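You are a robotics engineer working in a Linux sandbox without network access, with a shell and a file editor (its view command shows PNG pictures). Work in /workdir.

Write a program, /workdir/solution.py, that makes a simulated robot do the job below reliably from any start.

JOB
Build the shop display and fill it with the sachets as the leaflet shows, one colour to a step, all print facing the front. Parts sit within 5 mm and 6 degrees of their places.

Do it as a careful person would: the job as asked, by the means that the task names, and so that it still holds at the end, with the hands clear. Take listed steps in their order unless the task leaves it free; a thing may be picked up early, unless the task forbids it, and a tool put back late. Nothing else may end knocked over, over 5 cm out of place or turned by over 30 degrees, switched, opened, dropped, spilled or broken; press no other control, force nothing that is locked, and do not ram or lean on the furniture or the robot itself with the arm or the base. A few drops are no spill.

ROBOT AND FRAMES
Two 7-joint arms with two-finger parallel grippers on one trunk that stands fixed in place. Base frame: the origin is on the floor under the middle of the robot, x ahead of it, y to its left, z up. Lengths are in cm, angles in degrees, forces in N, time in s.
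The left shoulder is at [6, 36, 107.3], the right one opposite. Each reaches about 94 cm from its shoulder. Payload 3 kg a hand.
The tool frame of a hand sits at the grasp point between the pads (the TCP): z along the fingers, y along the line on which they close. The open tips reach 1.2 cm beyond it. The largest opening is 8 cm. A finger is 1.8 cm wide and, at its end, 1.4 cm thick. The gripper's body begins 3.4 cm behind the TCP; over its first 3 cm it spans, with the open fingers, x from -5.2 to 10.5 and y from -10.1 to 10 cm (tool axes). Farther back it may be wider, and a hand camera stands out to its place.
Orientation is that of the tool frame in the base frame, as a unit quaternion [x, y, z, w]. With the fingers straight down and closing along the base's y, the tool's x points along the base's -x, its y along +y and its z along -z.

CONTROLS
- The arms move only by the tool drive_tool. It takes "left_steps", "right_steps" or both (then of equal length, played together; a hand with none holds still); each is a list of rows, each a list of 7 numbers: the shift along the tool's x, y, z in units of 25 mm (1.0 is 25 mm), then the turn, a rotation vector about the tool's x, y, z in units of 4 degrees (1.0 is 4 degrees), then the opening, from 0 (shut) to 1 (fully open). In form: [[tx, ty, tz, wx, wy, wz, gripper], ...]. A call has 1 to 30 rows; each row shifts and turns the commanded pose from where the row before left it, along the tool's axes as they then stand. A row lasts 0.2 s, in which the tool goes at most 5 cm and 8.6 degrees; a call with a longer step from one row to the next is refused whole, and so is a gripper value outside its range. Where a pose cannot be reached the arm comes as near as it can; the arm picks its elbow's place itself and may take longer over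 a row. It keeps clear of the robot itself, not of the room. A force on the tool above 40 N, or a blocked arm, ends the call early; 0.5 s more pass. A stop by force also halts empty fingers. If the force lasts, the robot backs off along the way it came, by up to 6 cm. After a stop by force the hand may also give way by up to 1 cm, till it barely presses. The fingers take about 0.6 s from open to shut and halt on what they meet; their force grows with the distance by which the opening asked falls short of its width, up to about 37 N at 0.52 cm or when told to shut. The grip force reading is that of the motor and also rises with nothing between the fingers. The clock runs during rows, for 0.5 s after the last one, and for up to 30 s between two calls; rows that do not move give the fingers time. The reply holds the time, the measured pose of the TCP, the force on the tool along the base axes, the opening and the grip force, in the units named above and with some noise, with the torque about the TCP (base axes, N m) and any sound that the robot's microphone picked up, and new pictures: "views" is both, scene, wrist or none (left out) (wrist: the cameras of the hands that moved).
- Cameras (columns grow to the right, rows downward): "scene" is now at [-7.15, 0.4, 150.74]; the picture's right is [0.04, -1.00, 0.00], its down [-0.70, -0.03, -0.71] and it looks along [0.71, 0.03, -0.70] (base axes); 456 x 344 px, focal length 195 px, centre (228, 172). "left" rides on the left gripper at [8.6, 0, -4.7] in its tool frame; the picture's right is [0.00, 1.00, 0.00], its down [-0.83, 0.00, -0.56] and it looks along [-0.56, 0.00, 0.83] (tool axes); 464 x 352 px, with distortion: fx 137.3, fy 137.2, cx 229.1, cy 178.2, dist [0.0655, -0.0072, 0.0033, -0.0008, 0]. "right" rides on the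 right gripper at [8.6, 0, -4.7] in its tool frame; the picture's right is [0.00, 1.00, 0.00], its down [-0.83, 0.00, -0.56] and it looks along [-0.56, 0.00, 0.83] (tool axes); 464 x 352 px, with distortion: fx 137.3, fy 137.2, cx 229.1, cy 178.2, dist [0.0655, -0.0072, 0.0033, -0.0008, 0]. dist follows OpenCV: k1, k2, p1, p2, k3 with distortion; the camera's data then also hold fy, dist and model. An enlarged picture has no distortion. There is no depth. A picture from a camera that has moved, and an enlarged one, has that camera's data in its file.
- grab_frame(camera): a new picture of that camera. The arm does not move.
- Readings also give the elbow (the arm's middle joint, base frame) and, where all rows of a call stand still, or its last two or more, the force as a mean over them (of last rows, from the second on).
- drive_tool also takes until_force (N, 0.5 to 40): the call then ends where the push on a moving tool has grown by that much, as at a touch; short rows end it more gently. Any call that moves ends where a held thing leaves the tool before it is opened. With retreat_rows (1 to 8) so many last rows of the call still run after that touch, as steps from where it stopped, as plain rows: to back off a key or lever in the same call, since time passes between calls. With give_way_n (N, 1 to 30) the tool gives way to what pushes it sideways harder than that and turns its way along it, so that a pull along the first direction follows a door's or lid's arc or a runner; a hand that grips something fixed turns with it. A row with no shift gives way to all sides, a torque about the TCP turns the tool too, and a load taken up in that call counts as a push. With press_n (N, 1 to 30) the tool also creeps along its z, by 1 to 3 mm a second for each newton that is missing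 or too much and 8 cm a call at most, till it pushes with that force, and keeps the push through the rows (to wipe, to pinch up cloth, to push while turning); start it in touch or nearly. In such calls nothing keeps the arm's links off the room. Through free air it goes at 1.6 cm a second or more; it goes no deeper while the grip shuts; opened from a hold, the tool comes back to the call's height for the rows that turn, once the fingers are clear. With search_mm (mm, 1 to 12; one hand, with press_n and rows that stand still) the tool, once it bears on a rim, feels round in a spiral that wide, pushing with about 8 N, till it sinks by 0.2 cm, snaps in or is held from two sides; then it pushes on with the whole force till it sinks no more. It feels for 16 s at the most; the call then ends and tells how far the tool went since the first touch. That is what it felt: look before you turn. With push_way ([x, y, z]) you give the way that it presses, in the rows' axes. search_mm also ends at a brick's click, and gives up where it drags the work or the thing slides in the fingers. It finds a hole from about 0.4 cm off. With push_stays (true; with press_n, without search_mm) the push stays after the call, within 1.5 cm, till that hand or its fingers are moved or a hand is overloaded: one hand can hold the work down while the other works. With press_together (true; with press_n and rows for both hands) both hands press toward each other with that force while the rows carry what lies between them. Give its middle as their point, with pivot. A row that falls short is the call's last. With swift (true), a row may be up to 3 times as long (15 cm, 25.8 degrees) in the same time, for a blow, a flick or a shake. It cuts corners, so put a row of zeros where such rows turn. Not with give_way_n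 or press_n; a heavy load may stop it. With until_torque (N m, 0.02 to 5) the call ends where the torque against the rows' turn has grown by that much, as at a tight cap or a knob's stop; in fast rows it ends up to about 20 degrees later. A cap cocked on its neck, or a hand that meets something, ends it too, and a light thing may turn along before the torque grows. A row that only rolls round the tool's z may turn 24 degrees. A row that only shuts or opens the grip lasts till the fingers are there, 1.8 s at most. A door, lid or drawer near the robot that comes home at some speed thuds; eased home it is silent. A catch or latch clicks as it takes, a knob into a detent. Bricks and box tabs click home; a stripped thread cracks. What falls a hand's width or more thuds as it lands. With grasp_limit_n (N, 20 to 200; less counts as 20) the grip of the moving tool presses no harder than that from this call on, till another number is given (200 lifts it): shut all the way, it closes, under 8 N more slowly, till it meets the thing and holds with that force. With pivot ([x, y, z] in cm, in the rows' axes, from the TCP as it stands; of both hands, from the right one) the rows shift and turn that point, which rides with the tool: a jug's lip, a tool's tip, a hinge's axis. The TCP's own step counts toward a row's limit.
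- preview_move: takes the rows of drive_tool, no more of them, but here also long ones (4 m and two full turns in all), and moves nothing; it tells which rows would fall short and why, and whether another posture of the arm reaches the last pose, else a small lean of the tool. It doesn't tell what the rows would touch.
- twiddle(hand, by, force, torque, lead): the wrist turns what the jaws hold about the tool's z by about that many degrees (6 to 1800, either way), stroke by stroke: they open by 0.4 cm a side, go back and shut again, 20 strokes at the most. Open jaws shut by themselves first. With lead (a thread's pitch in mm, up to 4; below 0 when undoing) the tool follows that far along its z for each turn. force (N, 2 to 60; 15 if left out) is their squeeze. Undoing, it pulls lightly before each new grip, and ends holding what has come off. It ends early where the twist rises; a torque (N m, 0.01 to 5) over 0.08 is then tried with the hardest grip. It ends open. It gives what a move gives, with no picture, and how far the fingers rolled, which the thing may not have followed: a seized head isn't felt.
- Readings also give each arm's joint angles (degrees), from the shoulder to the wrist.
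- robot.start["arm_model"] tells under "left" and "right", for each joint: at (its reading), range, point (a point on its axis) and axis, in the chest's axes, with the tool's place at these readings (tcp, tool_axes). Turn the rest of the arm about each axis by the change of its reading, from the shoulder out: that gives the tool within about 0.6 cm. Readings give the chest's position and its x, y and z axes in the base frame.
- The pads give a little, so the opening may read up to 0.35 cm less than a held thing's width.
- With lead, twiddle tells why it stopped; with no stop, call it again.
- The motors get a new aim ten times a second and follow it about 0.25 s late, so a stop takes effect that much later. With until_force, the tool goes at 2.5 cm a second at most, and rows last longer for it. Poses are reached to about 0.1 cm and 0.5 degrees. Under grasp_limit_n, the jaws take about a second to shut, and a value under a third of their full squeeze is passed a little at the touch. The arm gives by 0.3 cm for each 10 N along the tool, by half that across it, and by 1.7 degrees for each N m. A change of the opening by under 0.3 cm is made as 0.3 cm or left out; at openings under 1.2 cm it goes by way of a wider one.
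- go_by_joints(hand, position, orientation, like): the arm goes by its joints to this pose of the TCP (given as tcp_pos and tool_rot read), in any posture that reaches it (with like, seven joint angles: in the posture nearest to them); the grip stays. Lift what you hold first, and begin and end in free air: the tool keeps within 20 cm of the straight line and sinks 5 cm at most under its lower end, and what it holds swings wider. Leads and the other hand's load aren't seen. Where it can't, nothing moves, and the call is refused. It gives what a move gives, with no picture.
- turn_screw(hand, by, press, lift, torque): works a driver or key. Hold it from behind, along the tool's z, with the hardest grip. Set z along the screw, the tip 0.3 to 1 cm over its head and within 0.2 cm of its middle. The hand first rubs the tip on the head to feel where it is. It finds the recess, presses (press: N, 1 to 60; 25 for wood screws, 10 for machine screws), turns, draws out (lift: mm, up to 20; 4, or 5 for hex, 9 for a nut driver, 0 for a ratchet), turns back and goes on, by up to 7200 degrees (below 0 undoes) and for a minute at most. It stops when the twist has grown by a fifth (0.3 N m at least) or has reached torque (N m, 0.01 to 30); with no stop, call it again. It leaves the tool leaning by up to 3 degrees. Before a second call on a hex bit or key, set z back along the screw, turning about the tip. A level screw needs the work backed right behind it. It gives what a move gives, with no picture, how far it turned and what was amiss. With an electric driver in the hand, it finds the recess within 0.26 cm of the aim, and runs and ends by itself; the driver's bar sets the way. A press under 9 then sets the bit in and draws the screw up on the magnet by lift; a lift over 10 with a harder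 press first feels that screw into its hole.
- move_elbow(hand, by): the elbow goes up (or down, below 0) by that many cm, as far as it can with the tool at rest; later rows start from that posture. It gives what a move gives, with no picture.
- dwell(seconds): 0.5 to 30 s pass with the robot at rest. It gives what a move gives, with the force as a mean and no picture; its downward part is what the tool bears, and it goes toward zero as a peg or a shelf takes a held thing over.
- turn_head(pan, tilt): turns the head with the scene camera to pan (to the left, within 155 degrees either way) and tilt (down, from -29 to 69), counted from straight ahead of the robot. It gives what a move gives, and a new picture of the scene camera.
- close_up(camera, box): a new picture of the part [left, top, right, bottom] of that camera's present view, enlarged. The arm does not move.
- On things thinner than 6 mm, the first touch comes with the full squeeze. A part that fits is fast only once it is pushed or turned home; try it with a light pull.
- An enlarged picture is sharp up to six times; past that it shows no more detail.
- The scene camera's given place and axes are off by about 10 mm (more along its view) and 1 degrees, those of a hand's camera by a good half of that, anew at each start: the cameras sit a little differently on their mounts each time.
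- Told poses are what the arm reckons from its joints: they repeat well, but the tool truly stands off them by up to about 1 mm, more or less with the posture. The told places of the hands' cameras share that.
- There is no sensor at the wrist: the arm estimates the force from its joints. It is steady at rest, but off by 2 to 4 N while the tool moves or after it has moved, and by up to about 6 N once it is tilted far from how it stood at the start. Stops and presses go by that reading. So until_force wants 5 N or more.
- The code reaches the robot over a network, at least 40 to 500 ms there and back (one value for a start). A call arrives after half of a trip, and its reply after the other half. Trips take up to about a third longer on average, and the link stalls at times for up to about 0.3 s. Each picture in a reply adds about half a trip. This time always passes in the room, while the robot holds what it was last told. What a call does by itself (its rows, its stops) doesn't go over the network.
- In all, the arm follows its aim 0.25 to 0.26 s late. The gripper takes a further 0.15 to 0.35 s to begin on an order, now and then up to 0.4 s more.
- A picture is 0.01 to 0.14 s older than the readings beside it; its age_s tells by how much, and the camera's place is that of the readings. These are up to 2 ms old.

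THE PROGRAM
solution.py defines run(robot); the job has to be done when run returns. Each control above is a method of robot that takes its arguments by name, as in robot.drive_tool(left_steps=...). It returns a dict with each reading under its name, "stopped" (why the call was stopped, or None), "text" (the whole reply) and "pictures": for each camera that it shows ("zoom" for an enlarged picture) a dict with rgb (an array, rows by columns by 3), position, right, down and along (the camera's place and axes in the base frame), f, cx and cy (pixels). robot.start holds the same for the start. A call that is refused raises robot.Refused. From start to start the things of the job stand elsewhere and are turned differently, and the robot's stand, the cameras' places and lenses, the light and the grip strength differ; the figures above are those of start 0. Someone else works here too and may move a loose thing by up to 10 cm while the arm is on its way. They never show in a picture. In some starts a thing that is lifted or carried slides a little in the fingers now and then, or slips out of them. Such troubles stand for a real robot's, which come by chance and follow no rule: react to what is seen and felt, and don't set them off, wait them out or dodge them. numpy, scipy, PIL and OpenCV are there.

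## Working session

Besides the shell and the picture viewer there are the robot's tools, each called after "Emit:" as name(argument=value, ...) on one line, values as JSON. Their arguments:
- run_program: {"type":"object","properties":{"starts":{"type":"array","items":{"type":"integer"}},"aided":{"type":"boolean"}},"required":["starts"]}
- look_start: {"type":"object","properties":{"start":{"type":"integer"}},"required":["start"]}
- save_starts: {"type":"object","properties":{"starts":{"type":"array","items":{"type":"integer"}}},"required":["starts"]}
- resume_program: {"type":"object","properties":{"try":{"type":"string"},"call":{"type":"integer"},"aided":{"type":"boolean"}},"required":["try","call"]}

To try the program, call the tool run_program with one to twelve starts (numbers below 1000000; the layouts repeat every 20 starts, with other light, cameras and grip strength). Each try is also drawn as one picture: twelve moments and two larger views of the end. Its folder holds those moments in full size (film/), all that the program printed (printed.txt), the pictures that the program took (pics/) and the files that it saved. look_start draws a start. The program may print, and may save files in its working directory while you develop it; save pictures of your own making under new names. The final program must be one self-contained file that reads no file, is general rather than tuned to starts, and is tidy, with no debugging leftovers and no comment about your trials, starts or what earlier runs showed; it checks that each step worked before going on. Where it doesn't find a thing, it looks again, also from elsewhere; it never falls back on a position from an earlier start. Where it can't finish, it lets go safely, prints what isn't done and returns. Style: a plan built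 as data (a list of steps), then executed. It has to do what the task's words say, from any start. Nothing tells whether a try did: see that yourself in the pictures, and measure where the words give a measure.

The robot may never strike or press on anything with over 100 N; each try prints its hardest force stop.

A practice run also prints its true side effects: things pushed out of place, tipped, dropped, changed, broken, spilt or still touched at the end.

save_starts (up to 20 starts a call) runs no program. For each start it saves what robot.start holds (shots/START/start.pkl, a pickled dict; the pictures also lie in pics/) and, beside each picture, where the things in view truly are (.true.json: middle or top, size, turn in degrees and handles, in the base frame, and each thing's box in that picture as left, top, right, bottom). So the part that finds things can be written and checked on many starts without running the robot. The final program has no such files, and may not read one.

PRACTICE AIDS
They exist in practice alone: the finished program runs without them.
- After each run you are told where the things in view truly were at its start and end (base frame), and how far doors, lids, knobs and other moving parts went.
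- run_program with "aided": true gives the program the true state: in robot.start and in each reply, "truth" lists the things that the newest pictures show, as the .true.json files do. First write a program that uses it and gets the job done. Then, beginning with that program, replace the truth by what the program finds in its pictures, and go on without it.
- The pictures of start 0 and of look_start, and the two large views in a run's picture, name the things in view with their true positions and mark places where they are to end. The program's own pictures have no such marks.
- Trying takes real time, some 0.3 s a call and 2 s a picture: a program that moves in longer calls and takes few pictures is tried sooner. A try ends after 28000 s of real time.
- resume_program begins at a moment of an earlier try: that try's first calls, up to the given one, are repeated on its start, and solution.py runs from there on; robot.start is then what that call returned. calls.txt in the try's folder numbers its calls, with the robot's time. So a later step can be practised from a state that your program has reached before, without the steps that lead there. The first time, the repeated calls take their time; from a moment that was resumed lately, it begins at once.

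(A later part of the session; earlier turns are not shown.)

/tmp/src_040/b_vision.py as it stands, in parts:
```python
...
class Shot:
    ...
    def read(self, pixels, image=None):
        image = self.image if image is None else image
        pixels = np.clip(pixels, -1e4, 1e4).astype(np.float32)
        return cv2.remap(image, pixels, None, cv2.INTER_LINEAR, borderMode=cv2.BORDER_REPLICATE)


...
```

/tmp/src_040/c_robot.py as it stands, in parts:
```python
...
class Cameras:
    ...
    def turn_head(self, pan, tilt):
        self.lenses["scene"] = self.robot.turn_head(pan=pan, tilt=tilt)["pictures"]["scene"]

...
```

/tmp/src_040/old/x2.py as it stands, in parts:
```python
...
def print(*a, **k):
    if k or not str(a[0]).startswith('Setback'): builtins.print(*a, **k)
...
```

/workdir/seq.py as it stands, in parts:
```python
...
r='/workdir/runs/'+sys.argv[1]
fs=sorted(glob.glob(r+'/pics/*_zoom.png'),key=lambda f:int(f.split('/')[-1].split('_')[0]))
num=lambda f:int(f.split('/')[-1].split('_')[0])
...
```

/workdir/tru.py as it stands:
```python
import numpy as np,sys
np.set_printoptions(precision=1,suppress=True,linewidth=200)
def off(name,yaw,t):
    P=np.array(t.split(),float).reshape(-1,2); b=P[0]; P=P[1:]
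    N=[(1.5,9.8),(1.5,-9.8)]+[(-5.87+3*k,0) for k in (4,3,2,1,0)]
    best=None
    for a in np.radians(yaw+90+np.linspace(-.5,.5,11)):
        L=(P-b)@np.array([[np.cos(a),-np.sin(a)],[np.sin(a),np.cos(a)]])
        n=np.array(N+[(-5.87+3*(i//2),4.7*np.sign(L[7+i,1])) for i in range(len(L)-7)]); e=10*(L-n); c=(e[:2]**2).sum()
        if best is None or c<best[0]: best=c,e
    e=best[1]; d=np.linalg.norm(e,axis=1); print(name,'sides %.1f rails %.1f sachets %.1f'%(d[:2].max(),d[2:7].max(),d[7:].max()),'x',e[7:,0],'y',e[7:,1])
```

```bash
cd /workdir && cat > solution.py <<'EOF'
def run(robot):
    print(robot.start.get("stopped"))
    print(robot.start.get("left_elbow"), robot.start.get("left_joint angles"), robot.start.get("left_tcp_pos"), robot.start.get("left_wrist_force"))
    open("reply.txt", "w").write(robot.start.get("text", ""))
    robot.turn_head(pan=95, tilt=30)
EOF
```

```text
(no output)
```

Emit:
resume_program(try="040_start410", call=711)

```text
start 410: the program ran to its end; ended at 1485 s after 1 calls; force stops 0; side effects: display sign on the floor; picture: runs/042_start410/film.png
truly, at the start (base frame, cm): display base middle [63.6, -1.6, 73.0], turned -85.0 degrees; stepped side middle [61.3, -40.3, 79.0], turned -90.0 degrees; stepped side middle [61.3, -44.7, 79.0], turned -90.0 degrees; pocket rail middle [68.3, 36.0, 74.0], turned 0.0 degrees; pocket rail middle [68.3, 31.0, 74.0], turned 0.0 degrees; pocket rail middle [68.3, 26.0, 74.0], turned 0.0 degrees; pocket rail middle [68.3, 21.0, 74.0], turned 0.0 degrees; pocket rail middle [65.9, 15.0, 74.0], turned -6.0 degrees; moringa sachet middle [63.3, -31.4, 77.8], turned -90.0 degrees; moringa sachet middle [56.1, -22.0, 77.8], turned -90.0 degrees; roselle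 sachet middle [66.9, -31.4, 77.8], turned -90.0 degrees; roselle sachet middle [59.7, -22.0, 77.8], turned -90.0 degrees; lemongrass sachet middle [52.5, -22.0, 77.8], turned -90.0 degrees; lemongrass sachet middle [59.7, -31.4, 77.8], turned -90.0 degrees; blue pea sachet middle [56.1, -31.4, 77.8], turned -90.0 degrees; blue pea sachet middle [66.9, -22.0, 77.8], turned -90.0 degrees
truly, at the end (base frame, cm): display base middle [53.9, -2.6, 73.0], turned -85.0 degrees; stepped side middle [56.3, -12.2, 79.0], turned -85.0 degrees; pocket rail middle [60.1, -2.1, 82.4], turned -85.0 degrees; pocket rail middle [57.1, -2.4, 80.8], turned -85.0 degrees; pocket rail middle [54.1, -2.6, 79.2], turned -85.0 degrees; pocket rail middle [51.1, -2.9, 77.6], turned -85.0 degrees; pocket rail middle [69.4, 13.0, 73.9], turned -7.0 degrees; moringa sachet middle [42.5, -8.2, 74.2], turned -85.0 degrees; moringa sachet middle [44.2, 0.8, 74.2], turned -81.0 degrees; roselle sachet middle [51.0, -7.0, 83.0], turned -87.0 degrees; roselle sachet middle [44.2, 0.6, 74.6], turned -83.0 degrees; lemongrass sachet middle [53.4, 2.7, 84.6], turned -86.0 degrees; lemongrass sachet middle [54.1, -6.7, 84.6], turned -86.0 degrees; blue pea sachet middle [56.3, 2.9, 86.2], turned -86.0 degrees; turmeric sachet middle [59.3, 2.7, 87.8], turned -86.0 degrees; header sign middle [47.8, -98.4, 0.2], turned -154.0 degrees
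None
[10.21, 60.52, 128.42] [-95.9, 39.9, 54.2, 56.2, -48.2, 108.7, -4.5] [26.46, 100.19, 118.66] [-1.2, -0.7, -2.3]
```

```bash
cd /workdir && cp /tmp/solution_040.py solution.py; d=$(ls -dt runs/* | head -1); echo $d; cat $d/reply.txt; ls $d/pics | tail -3
```

```text
runs/042_start410
t: 1482.0
left_tcp_pos: [26.46, 100.19, 118.66]
left_tool_rot: [-0.434, 0.884, 0.074, -0.16]
left_wrist_force: [-1.2, -0.7, -2.3]
left_mean force: [-2.02, 0.08, -1.97]
left_wrist_torque: [0.08, 0.2, -0.25]
left_width: 8.0
left_grasp_force: 0.1
left_joint angles: [-95.9, 39.9, 54.2, 56.2, -48.2, 108.7, -4.5]
left_elbow: [10.21, 60.52, 128.42]
right_tcp_pos: [51.7, -63.83, 101.04]
right_tool_rot: [0.003, 0.999, 0.042, 0.001]
right_wrist_force: [1.4, 0.0, 0.7]
right_mean force: [0.98, -0.06, 0.5]
right_wrist_torque: [0.04, 0.19, 0.01]
right_width: 8.0
right_grasp_force: 0.0
right_joint angles: [-73.8, 4.0, 41.9, 123.8, 1.8, 55.7, -32.6]
right_elbow: [13.6, -42.48, 138.4]
left joints allow a turn about the tool's z of: [210.0, -130.0]
chest position: [-0.02, -0.0, 107.31]
chest axes: [[1.0, 0.0, 0.0001], [0.0, 1.0, 0.0], [-0.0001, 0.0, 1.0]]
head pan, tilt: [-0.1, 45.0]776_scene.json
776_scene.png
```

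```bash
cd /workdir && cmp solution.py runs/040_start400/solution.py && echo identical
```

```text
identical
```

Emit:
run_program(starts=[501,503,504,506,509,512,514,515,516,519])

```text
start 501: the program ran to its end; ended at 1333 s after 704 calls; force stops 0; side effects: none; picture: runs/043_start501/film.png
truly, at the start (base frame, cm): display base middle [70.9, 3.0, 73.0], turned -87.0 degrees; stepped side middle [66.3, -35.3, 79.0], turned -90.0 degrees; stepped side middle [66.3, -39.7, 79.0], turned -90.0 degrees; pocket rail middle [73.7, 41.2, 74.0], turned -2.0 degrees; pocket rail middle [73.5, 36.2, 74.0], turned -2.0 degrees; pocket rail middle [73.3, 31.2, 74.0], turned -2.0 degrees; pocket rail middle [73.2, 26.2, 74.0], turned -2.0 degrees; pocket rail middle [73.0, 21.2, 74.0], turned -2.0 degrees; moringa sachet middle [68.3, -26.4, 77.8], turned -90.0 degrees; moringa sachet middle [61.1, -17.0, 77.8], turned -90.0 degrees; roselle sachet middle [71.9, -26.4, 77.8], turned -90.0 degrees; roselle sachet middle [64.7, -17.0, 77.8], turned -90.0 degrees; lemongrass sachet middle [57.5, -17.0, 77.8], turned -90.0 degrees; lemongrass sachet middle [64.7, -26.4, 77.8], turned -90.0 degrees; blue pea sachet middle [61.1, -26.4, 77.8], turned -90.0 degrees; blue pea sachet middle [71.9, -17.0, 77.8], turned -90.0 degrees
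truly, at the end (base frame, cm): display base middle [60.7, 2.3, 73.0], turned -86.0 degrees; stepped side middle [61.5, 12.2, 79.0], turned -86.0 degrees; stepped side middle [62.8, -7.4, 79.0], turned -87.0 degrees; pocket rail middle [66.7, 2.8, 82.4], turned -86.0 degrees; pocket rail middle [63.8, 2.4, 80.8], turned -86.0 degrees; pocket rail middle [60.8, 2.3, 79.2], turned -86.0 degrees; pocket rail middle [57.8, 2.1, 77.6], turned -86.0 degrees; pocket rail middle [54.8, 1.9, 76.0], turned -86.0 degrees; moringa sachet middle [55.2, -2.6, 80.4], turned -86.0 degrees; moringa sachet middle [54.6, 6.7, 80.4], turned -86.0 degrees; roselle sachet middle [58.2, -2.5, 82.0], turned -86.0 degrees; roselle sachet middle [57.6, 6.7, 82.0], turned -86.0 degrees; lemongrass sachet middle [60.7, 6.9, 83.6], turned -86.0 degrees; lemongrass sachet middle [61.2, -2.4, 83.6], turned -86.0 degrees; blue pea sachet middle [64.2, -2.2, 85.2], turned -86.0 degrees; blue pea sachet middle [63.6, 7.2, 85.2], turned -86.0 degrees
The parts sit within 2.6 mm and 2.4 degrees of their places.
The display is built and filled.

start 503: the program ran to its end; ended at 1668 s after 788 calls; force stops 0; side effects: none; picture: runs/043_start503/film.png
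truly, at the start (base frame, cm): display base middle [72.8, 3.4, 73.0], turned -89.0 degrees; stepped side middle [65.8, -35.1, 79.0], turned -93.0 degrees; stepped side middle [65.6, -39.5, 79.0], turned -93.0 degrees; pocket rail middle [73.3, 41.0, 74.0], turned 0.0 degrees; pocket rail middle [73.3, 36.0, 74.0], turned 0.0 degrees; pocket rail middle [73.3, 31.0, 74.0], turned 0.0 degrees; pocket rail middle [73.3, 26.0, 74.0], turned 0.0 degrees; pocket rail middle [73.3, 21.0, 74.0], turned 0.0 degrees; moringa sachet middle [68.2, -26.3, 77.8], turned -93.0 degrees; moringa sachet middle [61.4, -16.6, 77.8], turned -93.0 degrees; roselle sachet middle [71.8, -26.4, 77.8], turned -93.0 degrees; roselle sachet middle [65.0, -16.7, 77.8], turned -93.0 degrees; lemongrass sachet middle [57.8, -16.4, 77.8], turned -93.0 degrees; lemongrass sachet middle [64.6, -26.1, 77.8], turned -93.0 degrees; blue pea sachet middle [61.0, -25.9, 77.8], turned -93.0 degrees; blue pea sachet middle [72.2, -17.0, 77.8], turned -93.0 degrees
truly, at the end (base frame, cm): display base middle [60.6, 2.7, 73.0], turned -89.0 degrees; stepped side middle [61.8, 12.6, 79.0], turned -89.0 degrees; stepped side middle [62.3, -7.1, 79.0], turned -89.0 degrees; pocket rail middle [66.7, 3.0, 82.4], turned -89.0 degrees; pocket rail middle [63.7, 2.9, 80.8], turned -89.0 degrees; pocket rail middle [60.7, 2.8, 79.2], turned -89.0 degrees; pocket rail middle [57.8, 2.7, 77.6], turned -89.0 degrees; pocket rail middle [54.8, 2.7, 76.0], turned -89.0 degrees; moringa sachet middle [55.1, -1.9, 80.4], turned -89.0 degrees; moringa sachet middle [54.8, 7.4, 80.4], turned -89.0 degrees; roselle sachet middle [58.1, -1.8, 82.0], turned -89.0 degrees; roselle sachet middle [57.9, 7.6, 82.0], turned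 -89.0 degrees; lemongrass sachet middle [60.8, 7.6, 83.6], turned -89.0 degrees; lemongrass sachet middle [61.0, -1.8, 83.6], turned -89.0 degrees; blue pea sachet middle [64.0, -1.7, 85.2], turned -89.0 degrees; blue pea sachet middle [63.8, 7.7, 85.2], turned -89.0 degrees
Setback: the side does not hang in the hand as it should.
Setback: the side does not go into its slot.
The parts sit within 3.1 mm and 3.7 degrees of their places.
The display is built and filled.

start 504: the program ran to its end; ended at 1321 s after 745 calls; force stops 0; side effects: none; picture: runs/043_start504/film.png
truly, at the start (base frame, cm): display base middle [64.6, -2.2, 73.0], turned -85.0 degrees; stepped side middle [61.3, -40.3, 79.0], turned -90.0 degrees; stepped side middle [61.3, -44.7, 79.0], turned -90.0 degrees; pocket rail middle [68.4, 35.2, 74.0], turned -4.0 degrees; pocket rail middle [68.1, 30.3, 74.0], turned -4.0 degrees; pocket rail middle [67.8, 25.3, 74.0], turned -4.0 degrees; pocket rail middle [67.5, 20.3, 74.0], turned -4.0 degrees; pocket rail middle [67.2, 15.3, 74.0], turned -4.0 degrees; moringa sachet middle [63.3, -31.4, 77.8], turned -90.0 degrees; moringa sachet middle [56.1, -22.0, 77.8], turned -90.0 degrees; roselle sachet middle [66.9, -31.4, 77.8], turned -90.0 degrees; roselle sachet middle [59.7, -22.0, 77.8], turned -90.0 degrees; lemongrass sachet middle [52.5, -22.0, 77.8], turned -90.0 degrees; lemongrass sachet middle [59.7, -31.4, 77.8], turned -90.0 degrees; blue pea sachet middle [56.1, -31.4, 77.8], turned -90.0 degrees; blue pea sachet middle [66.9, -22.0, 77.8], turned -90.0 degrees
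truly, at the end (base frame, cm): display base middle [56.0, -3.1, 73.0], turned -86.0 degrees; stepped side middle [56.7, 6.8, 79.0], turned -86.0 degrees; stepped side middle [58.2, -13.1, 79.0], turned -86.0 degrees; pocket rail middle [62.1, -3.2, 82.4], turned -86.0 degrees; pocket rail middle [59.1, -3.3, 80.8], turned -86.0 degrees; pocket rail middle [56.1, -3.5, 79.2], turned -86.0 degrees; pocket rail middle [53.1, -3.6, 77.6], turned -86.0 degrees; pocket rail middle [50.1, -3.7, 76.0], turned -86.0 degrees; moringa sachet middle [50.6, -8.4, 80.5], turned -86.0 degrees; moringa sachet middle [49.9, 0.9, 80.5], turned -86.0 degrees; roselle sachet middle [53.6, -8.2, 82.1], turned -86.0 degrees; roselle sachet middle [53.0, 1.2, 82.0], turned -86.0 degrees; lemongrass sachet middle [56.0, 1.2, 83.7], turned -86.0 degrees; lemongrass sachet middle [56.7, -8.3, 83.7], turned -86.0 degrees; blue pea sachet middle [59.7, -8.1, 85.3], turned -86.0 degrees; blue pea sachet middle [59.0, 1.3, 85.3], turned -86.0 degrees
Setback: the header does not go into its slot.
The parts sit within 3.3 mm and 2.6 degrees of their places.
The display is built and filled.

start 506: the program ran to its end; ended at 871 s after 514 calls; force stops 0; side effects: none; picture: runs/043_start506/film.png
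truly, at the start (base frame, cm): display base middle [75.5, 12.1, 73.0], turned -89.0 degrees; stepped side middle [70.3, -25.4, 79.0], turned -90.0 degrees; stepped side middle [70.3, -29.8, 79.0], turned -90.0 degrees; pocket rail middle [79.5, 51.1, 74.0], turned -7.0 degrees; pocket rail middle [78.9, 46.1, 74.0], turned -7.0 degrees; pocket rail middle [78.2, 41.2, 74.0], turned -7.0 degrees; pocket rail middle [77.6, 36.2, 74.0], turned -7.0 degrees; pocket rail middle [76.9, 31.2, 74.0], turned -7.0 degrees; moringa sachet middle [72.3, -16.5, 77.8], turned -90.0 degrees; moringa sachet middle [65.1, -7.1, 77.8], turned -90.0 degrees; roselle sachet middle [75.9, -16.5, 77.8], turned -90.0 degrees; roselle sachet middle [68.7, -7.1, 77.8], turned -90.0 degrees; lemongrass sachet middle [61.5, -7.1, 77.8], turned -90.0 degrees; lemongrass sachet middle [68.7, -16.5, 77.8], turned -90.0 degrees; blue pea sachet middle [65.1, -16.5, 77.8], turned -90.0 degrees; blue pea sachet middle [75.9, -7.1, 77.8], turned -90.0 degrees
truly, at the end (base frame, cm): display base middle [53.5, 11.6, 73.0], turned -87.0 degrees; stepped side middle [54.5, 21.4, 79.0], turned -87.0 degrees; stepped side middle [55.5, 1.9, 79.0], turned -87.0 degrees; pocket rail middle [79.5, 51.1, 74.0], turned -7.0 degrees; pocket rail middle [78.9, 46.1, 74.0], turned -7.0 degrees; pocket rail middle [78.2, 41.2, 74.0], turned -7.0 degrees; pocket rail middle [43.0, 30.4, 74.2], turned -86.0 degrees; pocket rail middle [47.7, 11.2, 76.0], turned -87.0 degrees; moringa sachet middle [72.3, -16.5, 77.8], turned -90.0 degrees; moringa sachet middle [65.1, -7.1, 77.8], turned -90.0 degrees; roselle sachet middle [75.9, -16.5, 77.8], turned -90.0 degrees; roselle sachet middle [68.7, -7.1,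 77.8], turned -90.0 degrees; lemongrass sachet middle [61.5, -7.1, 77.8], turned -90.0 degrees; lemongrass sachet middle [68.7, -16.5, 77.8], turned -90.0 degrees; blue pea sachet middle [65.1, -16.5, 77.8], turned -90.0 degrees; blue pea sachet middle [75.9, -7.1, 77.8], turned -90.0 degrees
Setback: the rail does not go into its slot.
Setback: the rail does not go into its slot.
Setback: the rail does not go into its slot.
Setback: the rail does not go into its slot.
Setback: the rail does not go into its slot.
Setback: the rail does not go into its slot.
Setback: the rail does not go into its slot.
Not done: set in rail 2; set in rail 3; set in rail 4; set in rail 5; set in the left green sachet; set in the right green sachet; rest the green sachets forward; set in the left red sachet; set in the right red sachet; rest the red sachets forward; set in the left yellow sachet; set in the right yellow sachet; rest the yellow sachets forward; set in the left blue sachet; set in the right blue sachet; rest the blue sachets forward; set in the left orange sachet; set in the right orange sachet; rest the orange sachets forward; draw the header within reach; set in the header; slide the rack back; set in the price tag; set in the steeping tag; draw the hands back; straighten the green sachets; straighten the red sachets; straighten the yellow sachets; straighten the blue sachets; straighten the orange sachets; check the display; take the hands clear

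start 509: the program ran to its end; ended at 1279 s after 741 calls; force stops 0; side effects: none; picture: runs/043_start509/film.png
truly, at the start (base frame, cm): display base middle [66.3, 3.7, 73.0], turned -87.0 degrees; stepped side middle [61.6, -35.9, 79.0], turned -86.0 degrees; stepped side middle [62.0, -40.3, 79.0], turned -86.0 degrees; pocket rail middle [68.8, 40.3, 74.0], turned 0.0 degrees; pocket rail middle [68.8, 35.3, 74.0], turned 0.0 degrees; pocket rail middle [68.8, 30.3, 74.0], turned 0.0 degrees; pocket rail middle [68.8, 25.3, 74.0], turned 0.0 degrees; pocket rail middle [68.8, 20.3, 74.0], turned 0.0 degrees; moringa sachet middle [63.0, -26.9, 77.8], turned -86.0 degrees; moringa sachet middle [55.2, -18.1, 77.8], turned -86.0 degrees; roselle sachet middle [66.6, -26.7, 77.8], turned -86.0 degrees; roselle sachet middle [58.8, -17.8, 77.8], turned -86.0 degrees; lemongrass sachet middle [51.6, -18.3, 77.8], turned -86.0 degrees; lemongrass sachet middle [59.4, -27.2, 77.8], turned -86.0 degrees; blue pea sachet middle [55.9, -27.4, 77.8], turned -86.0 degrees; blue pea sachet middle [66.0, -17.3, 77.8], turned -86.0 degrees
truly, at the end (base frame, cm): display base middle [57.6, 3.1, 73.0], turned -86.0 degrees; stepped side middle [58.5, 12.9, 79.0], turned -86.0 degrees; stepped side middle [59.7, -6.9, 79.0], turned -86.0 degrees; pocket rail middle [63.7, 3.4, 82.4], turned -86.0 degrees; pocket rail middle [60.7, 3.2, 80.8], turned -87.0 degrees; pocket rail middle [57.7, 3.0, 79.2], turned -86.0 degrees; pocket rail middle [54.7, 2.9, 77.6], turned -86.0 degrees; pocket rail middle [51.7, 2.7, 76.0], turned -86.0 degrees; moringa sachet middle [52.1, -1.9, 80.5], turned -86.0 degrees; moringa sachet middle [51.6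, 7.3, 80.5], turned -86.0 degrees; roselle sachet middle [55.1, -1.9, 82.1], turned -86.0 degrees; roselle sachet middle [54.6, 7.4, 82.1], turned -86.0 degrees; lemongrass sachet middle [57.5, 7.7, 83.7], turned -86.0 degrees; lemongrass sachet middle [58.1, -1.7, 83.7], turned -86.0 degrees; blue pea sachet middle [61.1, -1.4, 85.3], turned -87.0 degrees; blue pea sachet middle [60.5, 8.0, 85.3], turned -87.0 degrees
The parts sit within 2.8 mm and 2.5 degrees of their places.
The display is built and filled.

start 512: the program ran to its end; ended at 1139 s after 681 calls; force stops 0; side effects: none; picture: runs/043_start512/film.png
truly, at the start (base frame, cm): display base middle [65.0, -6.8, 73.0], turned -87.0 degrees; stepped side middle [61.3, -45.3, 79.0], turned -90.0 degrees; stepped side middle [61.3, -49.7, 79.0], turned -90.0 degrees; pocket rail middle [67.9, 30.9, 74.0], turned 2.0 degrees; pocket rail middle [68.0, 25.9, 74.0], turned 2.0 degrees; pocket rail middle [68.2, 20.9, 74.0], turned 2.0 degrees; pocket rail middle [68.4, 15.9, 74.0], turned 2.0 degrees; pocket rail middle [68.6, 10.9, 74.0], turned 2.0 degrees; moringa sachet middle [63.3, -36.4, 77.8], turned -90.0 degrees; moringa sachet middle [56.1, -27.0, 77.8], turned -90.0 degrees; roselle sachet middle [66.9, -36.4, 77.8], turned -90.0 degrees; roselle sachet middle [59.7, -27.0, 77.8], turned -90.0 degrees; lemongrass sachet middle [52.5, -27.0, 77.8], turned -90.0 degrees; lemongrass sachet middle [59.7, -36.4, 77.8], turned -90.0 degrees; blue pea sachet middle [56.1, -36.4, 77.8], turned -90.0 degrees; blue pea sachet middle [66.9, -27.0, 77.8], turned -90.0 degrees
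truly, at the end (base frame, cm): display base middle [56.7, -7.4, 73.0], turned -87.0 degrees; stepped side middle [57.7, 2.4, 79.0], turned -87.0 degrees; stepped side middle [58.7, -17.2, 79.0], turned -87.0 degrees; pocket rail middle [62.9, -7.1, 82.4], turned -87.0 degrees; pocket rail middle [59.9, -7.3, 80.8], turned -87.0 degrees; pocket rail middle [56.9, -7.5, 79.2], turned -87.0 degrees; pocket rail middle [53.9, -7.6, 77.6], turned -87.0 degrees; pocket rail middle [50.9, -7.8, 76.0], turned -87.0 degrees; moringa sachet middle [51.4, -12.3, 80.4], turned -87.0 degrees; moringa sachet middle [50.9, -3.0, 80.4], turned -87.0 degrees; roselle sachet middle [54.3, -12.2, 82.0], turned -87.0 degrees; roselle sachet middle [53.9, -2.8, 82.0], turned -87.0 degrees; lemongrass sachet middle [56.9, -2.8, 83.6], turned -87.0 degrees; lemongrass sachet middle [57.3, -12.2, 83.6], turned -87.0 degrees; blue pea sachet middle [60.3, -11.9, 85.2], turned -87.0 degrees; blue pea sachet middle [59.9, -2.4, 85.2], turned -87.0 degrees
The parts sit within 3.5 mm and 4.2 degrees of their places.
The display is built and filled.

start 514: the program ran to its end; ended at 1620 s after 769 calls; force stops 0; side effects: none; picture: runs/043_start514/film.png
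truly, at the start (base frame, cm): display base middle [68.6, 8.1, 73.0], turned -96.0 degrees; stepped side middle [65.3, -30.4, 79.0], turned -91.0 degrees; stepped side middle [65.2, -34.8, 79.0], turned -91.0 degrees; pocket rail middle [72.8, 45.2, 74.0], turned -1.0 degrees; pocket rail middle [72.7, 40.2, 74.0], turned -1.0 degrees; pocket rail middle [72.7, 35.2, 74.0], turned -1.0 degrees; pocket rail middle [69.9, 29.5, 74.0], turned -4.0 degrees; pocket rail middle [72.6, 25.2, 74.0], turned -1.0 degrees; moringa sachet middle [67.5, -21.6, 77.8], turned -91.0 degrees; moringa sachet middle [60.5, -12.0, 77.8], turned -91.0 degrees; roselle sachet middle [71.1, -21.7, 77.8], turned -91.0 degrees; roselle sachet middle [64.1, -12.1, 77.8], turned -91.0 degrees; lemongrass sachet middle [56.9, -11.9, 77.8], turned -91.0 degrees; lemongrass sachet middle [63.9, -21.5, 77.8], turned -91.0 degrees; blue pea sachet middle [60.3, -21.4, 77.8], turned -91.0 degrees; blue pea sachet middle [71.3, -12.3, 77.8], turned -91.0 degrees
truly, at the end (base frame, cm): display base middle [57.9, 8.1, 73.0], turned -96.0 degrees; stepped side middle [60.4, 17.8, 79.0], turned -96.0 degrees; stepped side middle [58.4, -1.8, 79.0], turned -96.0 degrees; pocket rail middle [64.0, 7.5, 82.4], turned 84.0 degrees; pocket rail middle [61.1, 7.8, 80.8], turned 84.0 degrees; pocket rail middle [58.1, 8.1, 79.2], turned 84.0 degrees; pocket rail middle [55.1, 8.3, 77.6], turned 84.0 degrees; pocket rail middle [52.1, 8.8, 76.0], turned 84.0 degrees; moringa sachet middle [51.8, 4.3, 80.4], turned -96.0 degrees; moringa sachet middle [52.8, 13.5, 80.4], turned -96.0 degrees; roselle sachet middle [54.8, 3.7, 82.0], turned -96.0 degrees; roselle sachet middle [55.8, 13.1, 82.0], turned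 -96.0 degrees; lemongrass sachet middle [58.8, 12.8, 83.6], turned -96.0 degrees; lemongrass sachet middle [57.8, 3.5, 83.6], turned -96.0 degrees; blue pea sachet middle [60.7, 3.2, 85.2], turned -96.0 degrees; blue pea sachet middle [61.7, 12.6, 85.2], turned -96.0 degrees
The parts sit within 2.8 mm and 3.0 degrees of their places.
The display is built and filled.

start 515: the program ran to its end; ended at 1225 s after 679 calls; force stops 0; side effects: none; picture: runs/043_start515/film.png
truly, at the start (base frame, cm): display base middle [68.0, -2.8, 73.0], turned -88.0 degrees; stepped side middle [62.0, -41.3, 79.0], turned -87.0 degrees; stepped side middle [62.2, -45.7, 79.0], turned -87.0 degrees; pocket rail middle [66.1, 35.4, 74.0], turned 1.0 degrees; pocket rail middle [66.2, 30.4, 74.0], turned 1.0 degrees; pocket rail middle [66.3, 25.4, 74.0], turned 1.0 degrees; pocket rail middle [66.4, 20.4, 74.0], turned 1.0 degrees; pocket rail middle [66.5, 15.4, 74.0], turned 1.0 degrees; moringa sachet middle [63.5, -32.3, 77.8], turned -87.0 degrees; moringa sachet middle [55.7, -23.4, 77.8], turned -87.0 degrees; roselle sachet middle [67.1, -32.1, 77.8], turned -87.0 degrees; roselle sachet middle [59.3, -23.2, 77.8], turned -87.0 degrees; lemongrass sachet middle [52.1, -23.6, 77.8], turned -87.0 degrees; lemongrass sachet middle [59.9, -32.5, 77.8], turned -87.0 degrees; blue pea sachet middle [56.3, -32.7, 77.8], turned -87.0 degrees; blue pea sachet middle [66.5, -22.7, 77.8], turned -87.0 degrees
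truly, at the end (base frame, cm): display base middle [54.6, -4.1, 73.0], turned -88.0 degrees; stepped side middle [55.7, 5.8, 79.0], turned -88.0 degrees; stepped side middle [56.5, -13.8, 79.0], turned -88.0 degrees; pocket rail middle [60.8, -3.7, 82.4], turned -88.0 degrees; pocket rail middle [57.8, -3.9, 80.8], turned -88.0 degrees; pocket rail middle [54.8, -4.1, 79.2], turned -88.0 degrees; pocket rail middle [51.8, -4.2, 77.6], turned -88.0 degrees; pocket rail middle [48.7, -4.2, 76.0], turned -88.0 degrees; moringa sachet middle [49.1, -8.8, 80.4], turned -88.0 degrees; moringa sachet middle [48.7, 0.5, 80.4], turned -88.0 degrees; roselle sachet middle [52.2, -9.0, 82.0], turned -88.0 degrees; roselle sachet middle [51.8, 0.6, 82.0], turned -88.0 degrees; lemongrass sachet middle [54.8, 0.6, 83.6], turned -88.0 degrees; lemongrass sachet middle [55.2, -8.9, 83.6], turned -88.0 degrees; blue pea sachet middle [58.2, -8.5, 85.2], turned -88.0 degrees; blue pea sachet middle [57.8, 0.9, 85.2], turned -88.0 degrees
The parts sit within 3.2 mm and 3.6 degrees of their places.
The display is built and filled.

start 516: the program ran to its end; ended at 1250 s after 751 calls; force stops 0; side effects: none; picture: runs/043_start516/film.png
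truly, at the start (base frame, cm): display base middle [80.3, -1.4, 73.0], turned -92.0 degrees; stepped side middle [76.3, -40.3, 79.0], turned -90.0 degrees; stepped side middle [76.3, -44.7, 79.0], turned -90.0 degrees; pocket rail middle [81.7, 36.5, 74.0], turned 0.0 degrees; pocket rail middle [81.7, 31.5, 74.0], turned 0.0 degrees; pocket rail middle [81.6, 26.5, 74.0], turned 0.0 degrees; pocket rail middle [81.6, 21.5, 74.0], turned 0.0 degrees; pocket rail middle [81.6, 16.5, 74.0], turned 0.0 degrees; moringa sachet middle [78.3, -31.4, 77.8], turned -90.0 degrees; moringa sachet middle [71.1, -22.0, 77.8], turned -90.0 degrees; roselle sachet middle [81.9, -31.4, 77.8], turned -90.0 degrees; roselle sachet middle [74.7, -22.0, 77.8], turned -90.0 degrees; lemongrass sachet middle [67.5, -22.0, 77.8], turned -90.0 degrees; lemongrass sachet middle [74.7, -31.4, 77.8], turned -90.0 degrees; blue pea sachet middle [71.1, -31.4, 77.8], turned -90.0 degrees; blue pea sachet middle [81.9, -22.0, 77.8], turned -90.0 degrees
truly, at the end (base frame, cm): display base middle [63.8, -1.5, 73.0], turned -97.0 degrees; stepped side middle [66.6, 8.1, 79.0], turned -97.0 degrees; stepped side middle [64.0, -11.4, 79.0], turned -97.0 degrees; pocket rail middle [70.0, -2.4, 82.4], turned 82.0 degrees; pocket rail middle [67.0, -1.9, 80.8], turned 82.0 degrees; pocket rail middle [63.9, -1.6, 79.2], turned 82.0 degrees; pocket rail middle [61.0, -1.2, 77.6], turned 82.0 degrees; pocket rail middle [58.0, -0.8, 76.0], turned 82.0 degrees; moringa sachet middle [57.6, -5.5, 80.4], turned -98.0 degrees; moringa sachet middle [58.9, 3.9, 80.4], turned -98.0 degrees; roselle sachet middle [60.6, -5.8, 82.0], turned -98.0 degrees; roselle sachet middle [61.8, 3.5, 82.0],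 turned -98.0 degrees; lemongrass sachet middle [64.8, 3.1, 83.6], turned -98.0 degrees; lemongrass sachet middle [63.5, -6.2, 83.6], turned -98.0 degrees; blue pea sachet middle [66.5, -6.6, 85.2], turned -98.0 degrees; blue pea sachet middle [67.8, 2.7, 85.2], turned -98.0 degrees
The parts sit within 2.8 mm and 3.2 degrees of their places.
The display is built and filled.

start 519: the program ran to its end; ended at 1241 s after 725 calls; force stops 0; side effects: none; picture: runs/043_start519/film.png
truly, at the start (base frame, cm): display base middle [68.1, -1.4, 73.0], turned -86.0 degrees; stepped side middle [60.8, -40.7, 79.0], turned -88.0 degrees; stepped side middle [61.0, -45.1, 79.0], turned -88.0 degrees; pocket rail middle [68.3, 36.0, 74.0], turned 0.0 degrees; pocket rail middle [68.3, 31.0, 74.0], turned 0.0 degrees; pocket rail middle [68.3, 26.0, 74.0], turned 0.0 degrees; pocket rail middle [68.3, 21.0, 74.0], turned 0.0 degrees; pocket rail middle [68.3, 16.0, 74.0], turned 0.0 degrees; moringa sachet middle [62.6, -31.7, 77.8], turned -88.0 degrees; moringa sachet middle [55.1, -22.6, 77.8], turned -88.0 degrees; roselle sachet middle [66.2, -31.6, 77.8], turned -88.0 degrees; roselle sachet middle [58.7, -22.4, 77.8], turned -88.0 degrees; lemongrass sachet middle [51.5, -22.7, 77.8], turned -88.0 degrees; lemongrass sachet middle [59.0, -31.8, 77.8], turned -88.0 degrees; blue pea sachet middle [55.4, -32.0, 77.8], turned -88.0 degrees; blue pea sachet middle [65.9, -22.2, 77.8], turned -88.0 degrees
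truly, at the end (base frame, cm): display base middle [56.4, -2.2, 73.0], turned -87.0 degrees; stepped side middle [57.3, 7.7, 79.0], turned -87.0 degrees; stepped side middle [58.4, -12.0, 79.0], turned -87.0 degrees; pocket rail middle [62.5, -2.1, 82.4], turned -87.0 degrees; pocket rail middle [59.5, -2.1, 80.8], turned -87.0 degrees; pocket rail middle [56.5, -2.3, 79.2], turned -87.0 degrees; pocket rail middle [53.5, -2.3, 77.6], turned -87.0 degrees; pocket rail middle [50.5, -2.5, 76.0], turned -87.0 degrees; moringa sachet middle [50.9, -7.1, 80.5], turned -87.0 degrees; moringa sachet middle [50.4, 2.3, 80.4], turned -87.0 degrees; roselle sachet middle [54.0, -6.9, 82.0], turned -87.0 degrees; roselle sachet middle [53.5, 2.5, 82.0], turned -87.0 degrees; lemongrass sachet middle [56.4, 2.5, 83.6], turned -87.0 degrees; lemongrass sachet middle [56.9, -6.9, 83.6], turned -87.0 degrees; blue pea sachet middle [59.9, -6.7, 85.3], turned -87.0 degrees; blue pea sachet middle [59.4, 2.7, 85.2], turned -87.0 degrees
Setback: it found no way there; nothing moved.
The parts sit within 2.5 mm and 2.7 degrees of their places.
The display is built and filled.
```

```bash
cd /workdir; cat > /tmp/t43.py <<'EOF'
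src=open('/workdir/tru.py').read().replace("'x',e[7:,0],'y',e[7:,1])","'side y',e[:2,1],'rail y',e[2:7,1])"); exec(src)
off('501',-86,'60.7 2.3 61.5 12.2 62.8 -7.4 66.7 2.8 63.8 2.4 60.8 2.3 57.8 2.1 54.8 1.9 55.2 -2.6 54.6 6.7 58.2 -2.5 57.6 6.7 60.7 6.9 61.2 -2.4 64.2 -2.2 63.6 7.2')
off('503',-89,'60.6 2.7 61.8 12.6 62.3 -7.1 66.7 3.0 63.7 2.9 60.7 2.8 57.8 2.7 54.8 2.7 55.1 -1.9 54.8 7.4 58.1 -1.8 57.9 7.6 60.8 7.6 61.0 -1.8 64.0 -1.7 63.8 7.7')
off('504',-86,'56.0 -3.1 56.7 6.8 58.2 -13.1 62.1 -3.2 59.1 -3.3 56.1 -3.5 53.1 -3.6 50.1 -3.7 50.6 -8.4 49.9 0.9 53.6 -8.2 53.0 1.2 56.0 1.2 56.7 -8.3 59.7 -8.1 59.0 1.3')
off('509',-86,'57.6 3.1 58.5 12.9 59.7 -6.9 63.7 3.4 60.7 3.2 57.7 3.0 54.7 2.9 51.7 2.7 52.1 -1.9 51.6 7.3 55.1 -1.9 54.6 7.4 57.5 7.7 58.1 -1.7 61.1 -1.4 60.5 8.0')
off('512',-87,'56.7 -7.4 57.7 2.4 58.7 -17.2 62.9 -7.1 59.9 -7.3 56.9 -7.5 53.9 -7.6 50.9 -7.8 51.4 -12.3 50.9 -3.0 54.3 -12.2 53.9 -2.8 56.9 -2.8 57.3 -12.2 60.3 -11.9 59.9 -2.4')
off('514',-96,'57.9 8.1 60.4 17.8 58.4 -1.8 64.0 7.5 61.1 7.8 58.1 8.1 55.1 8.3 52.1 8.8 51.8 4.3 52.8 13.5 54.8 3.7 55.8 13.1 58.8 12.8 57.8 3.5 60.7 3.2 61.7 12.6')
off('515',-88,'54.6 -4.1 55.7 5.8 56.5 -13.8 60.8 -3.7 57.8 -3.9 54.8 -4.1 51.8 -4.2 48.7 -4.2 49.1 -8.8 48.7 0.5 52.2 -9.0 51.8 0.6 54.8 0.6 55.2 -8.9 58.2 -8.5 57.8 0.9')
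off('516',-97,'63.8 -1.5 66.6 8.1 64.0 -11.4 70.0 -2.4 67.0 -1.9 63.9 -1.6 61.0 -1.2 58.0 -0.8 57.6 -5.5 58.9 3.9 60.6 -5.8 61.8 3.5 64.8 3.1 63.5 -6.2 66.5 -6.6 67.8 2.7')
off('519',-87,'56.4 -2.2 57.3 7.7 58.4 -12.0 62.5 -2.1 59.5 -2.1 56.5 -2.3 53.5 -2.3 50.5 -2.5 50.9 -7.1 50.4 2.3 54.0 -6.9 53.5 2.5 56.4 2.5 56.9 -6.9 59.9 -6.7 59.4 2.7')
EOF
python3 /tmp/t43.py; ls runs/043_start506/pics/*.png | sed 's/.*\///' | sort -n | tr '\n' ' ' | sed 's/_zoom.png//g'
```

```text
501 sides 0.5 rails 1.5 sachets 2.1 side y [ 0.3 -0.2] rail y [ 1.  -1.1 -0.1 -0.1 -0.1]
503 sides 0.8 rails 1.7 sachets 4.0 side y [ 0.7 -0.4] rail y [1.4 1.2 1.  0.7 1.5]
504 sides 3.4 rails 5.5 sachets 5.9 side y [ 0.2 -3.3] rail y [-5.5 -4.3 -4.1 -2.9 -1.7]
509 sides 3.1 rails 1.1 sachets 2.6 side y [-0.7 -3.1] rail y [-0.7 -0.9 -1.1 -0.2 -0.4]
512 sides 0.9 rails 1.3 sachets 3.4 side y [-0.6 -0.9] rail y [-0.1 -0.6 -1.1 -0.6 -1.1]
514 sides 1.0 rails 1.1 sachets 3.6 side y [1. 0.] rail y [ 0.2  0.2  0.2 -0.8  1.1]
515 sides 0.5 rails 1.6 sachets 3.2 side y [0.5 0.3] rail y [ 1.4  0.7 -0.1  0.2  1.5]
516 sides 0.9 rails 1.6 sachets 3.1 side y [0.8 0.1] rail y [-0.8  0.2 -0.9 -0.7 -0.6]
519 sides 1.1 rails 2.4 sachets 2.8 side y [ 0.3 -1. ] rail y [-2.4 -0.7 -1.1  0.6  0.3]
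000_left.png 000_right.png 000_scene.png 006_scene.png 007 008 009 010 014 017 021 024 025 029 032 036 039 047 050 054 057 058 062 065 069 076 079 083 087 091 094 107 117 126 127 135 137 142 151 152 160 161 168 176 177 184 185 190 198 199 205 206 213 214 219 220 227 228 242 243 246 247 255 256 262 263 270 271 277 278 285 286 299 300 303 304 312 313 318 319 325 326 332 333 339 340 353 354 357 358 366 367 372 373 378 379 385 386 391 392 404 405 408 409 416 417 424 425 430 431 436 437 442 443 456 457 460 461 469 470 476 477 482 483 490 491 496 497 509 510 514 515 523 524 529 530 536 537 543 544 549 550 
```

```bash
cd /workdir && python3 - <<'EOF'
import glob,cv2,numpy as np
d='/workdir/runs/043_start506/pics/'
ims=[]
for n in (176,177,184,185,198,199,205,206,213,214,227,228,246,247,255,256):
    im=cv2.resize(cv2.imread(d+f'{n}_zoom.png'),(464,352)); cv2.putText(im,str(n),(5,15),0,.5,(0,255,0),1); ims.append(im)
cv2.imwrite('/workdir/pics/seq506.png',np.vstack([np.hstack(ims[i:i+4]) for i in range(0,len(ims),4)]))
EOF
sed -n 160,215p runs/043_start506/calls.txt | tr '\n' ';' | sed 's/ s drive_tool/d/g; s/ s close_up/C/g; s/ s preview_move/p/g'
```

```text
160 258.8C;161 259.9d;162 262.3d;163 263.7d;164 265.4d;165 265.7p;166 271.5d;167 271.6C;168 271.8C;169 274.2d;170 277.8d;171 279.6d;172 281.1d;173 282.1d;174 282.2C;175 282.4C;176 285.1d;177 289.4d;178 291.2d;179 292.8d;180 293.8d;181 293.9C;182 294.0C;183 296.7d;184 300.4d;185 301.9d;186 302.9d;187 302.9C;188 303.1C;189 305.5d;190 310.8d;191 312.2d;192 313.8d;193 314.8d;194 314.9C;195 315.1C;196 317.7d;197 322.9d;198 324.4d;199 326.0d;200 327.0d;201 327.1p;202 332.3d;203 332.4p;204 336.4d;205 336.5p;206 343.1d;207 343.2C;208 343.4C;209 343.8p;210 349.2d;211 349.3C;212 349.5C;213 349.9p;214 356.5d;215 356.6p;
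```

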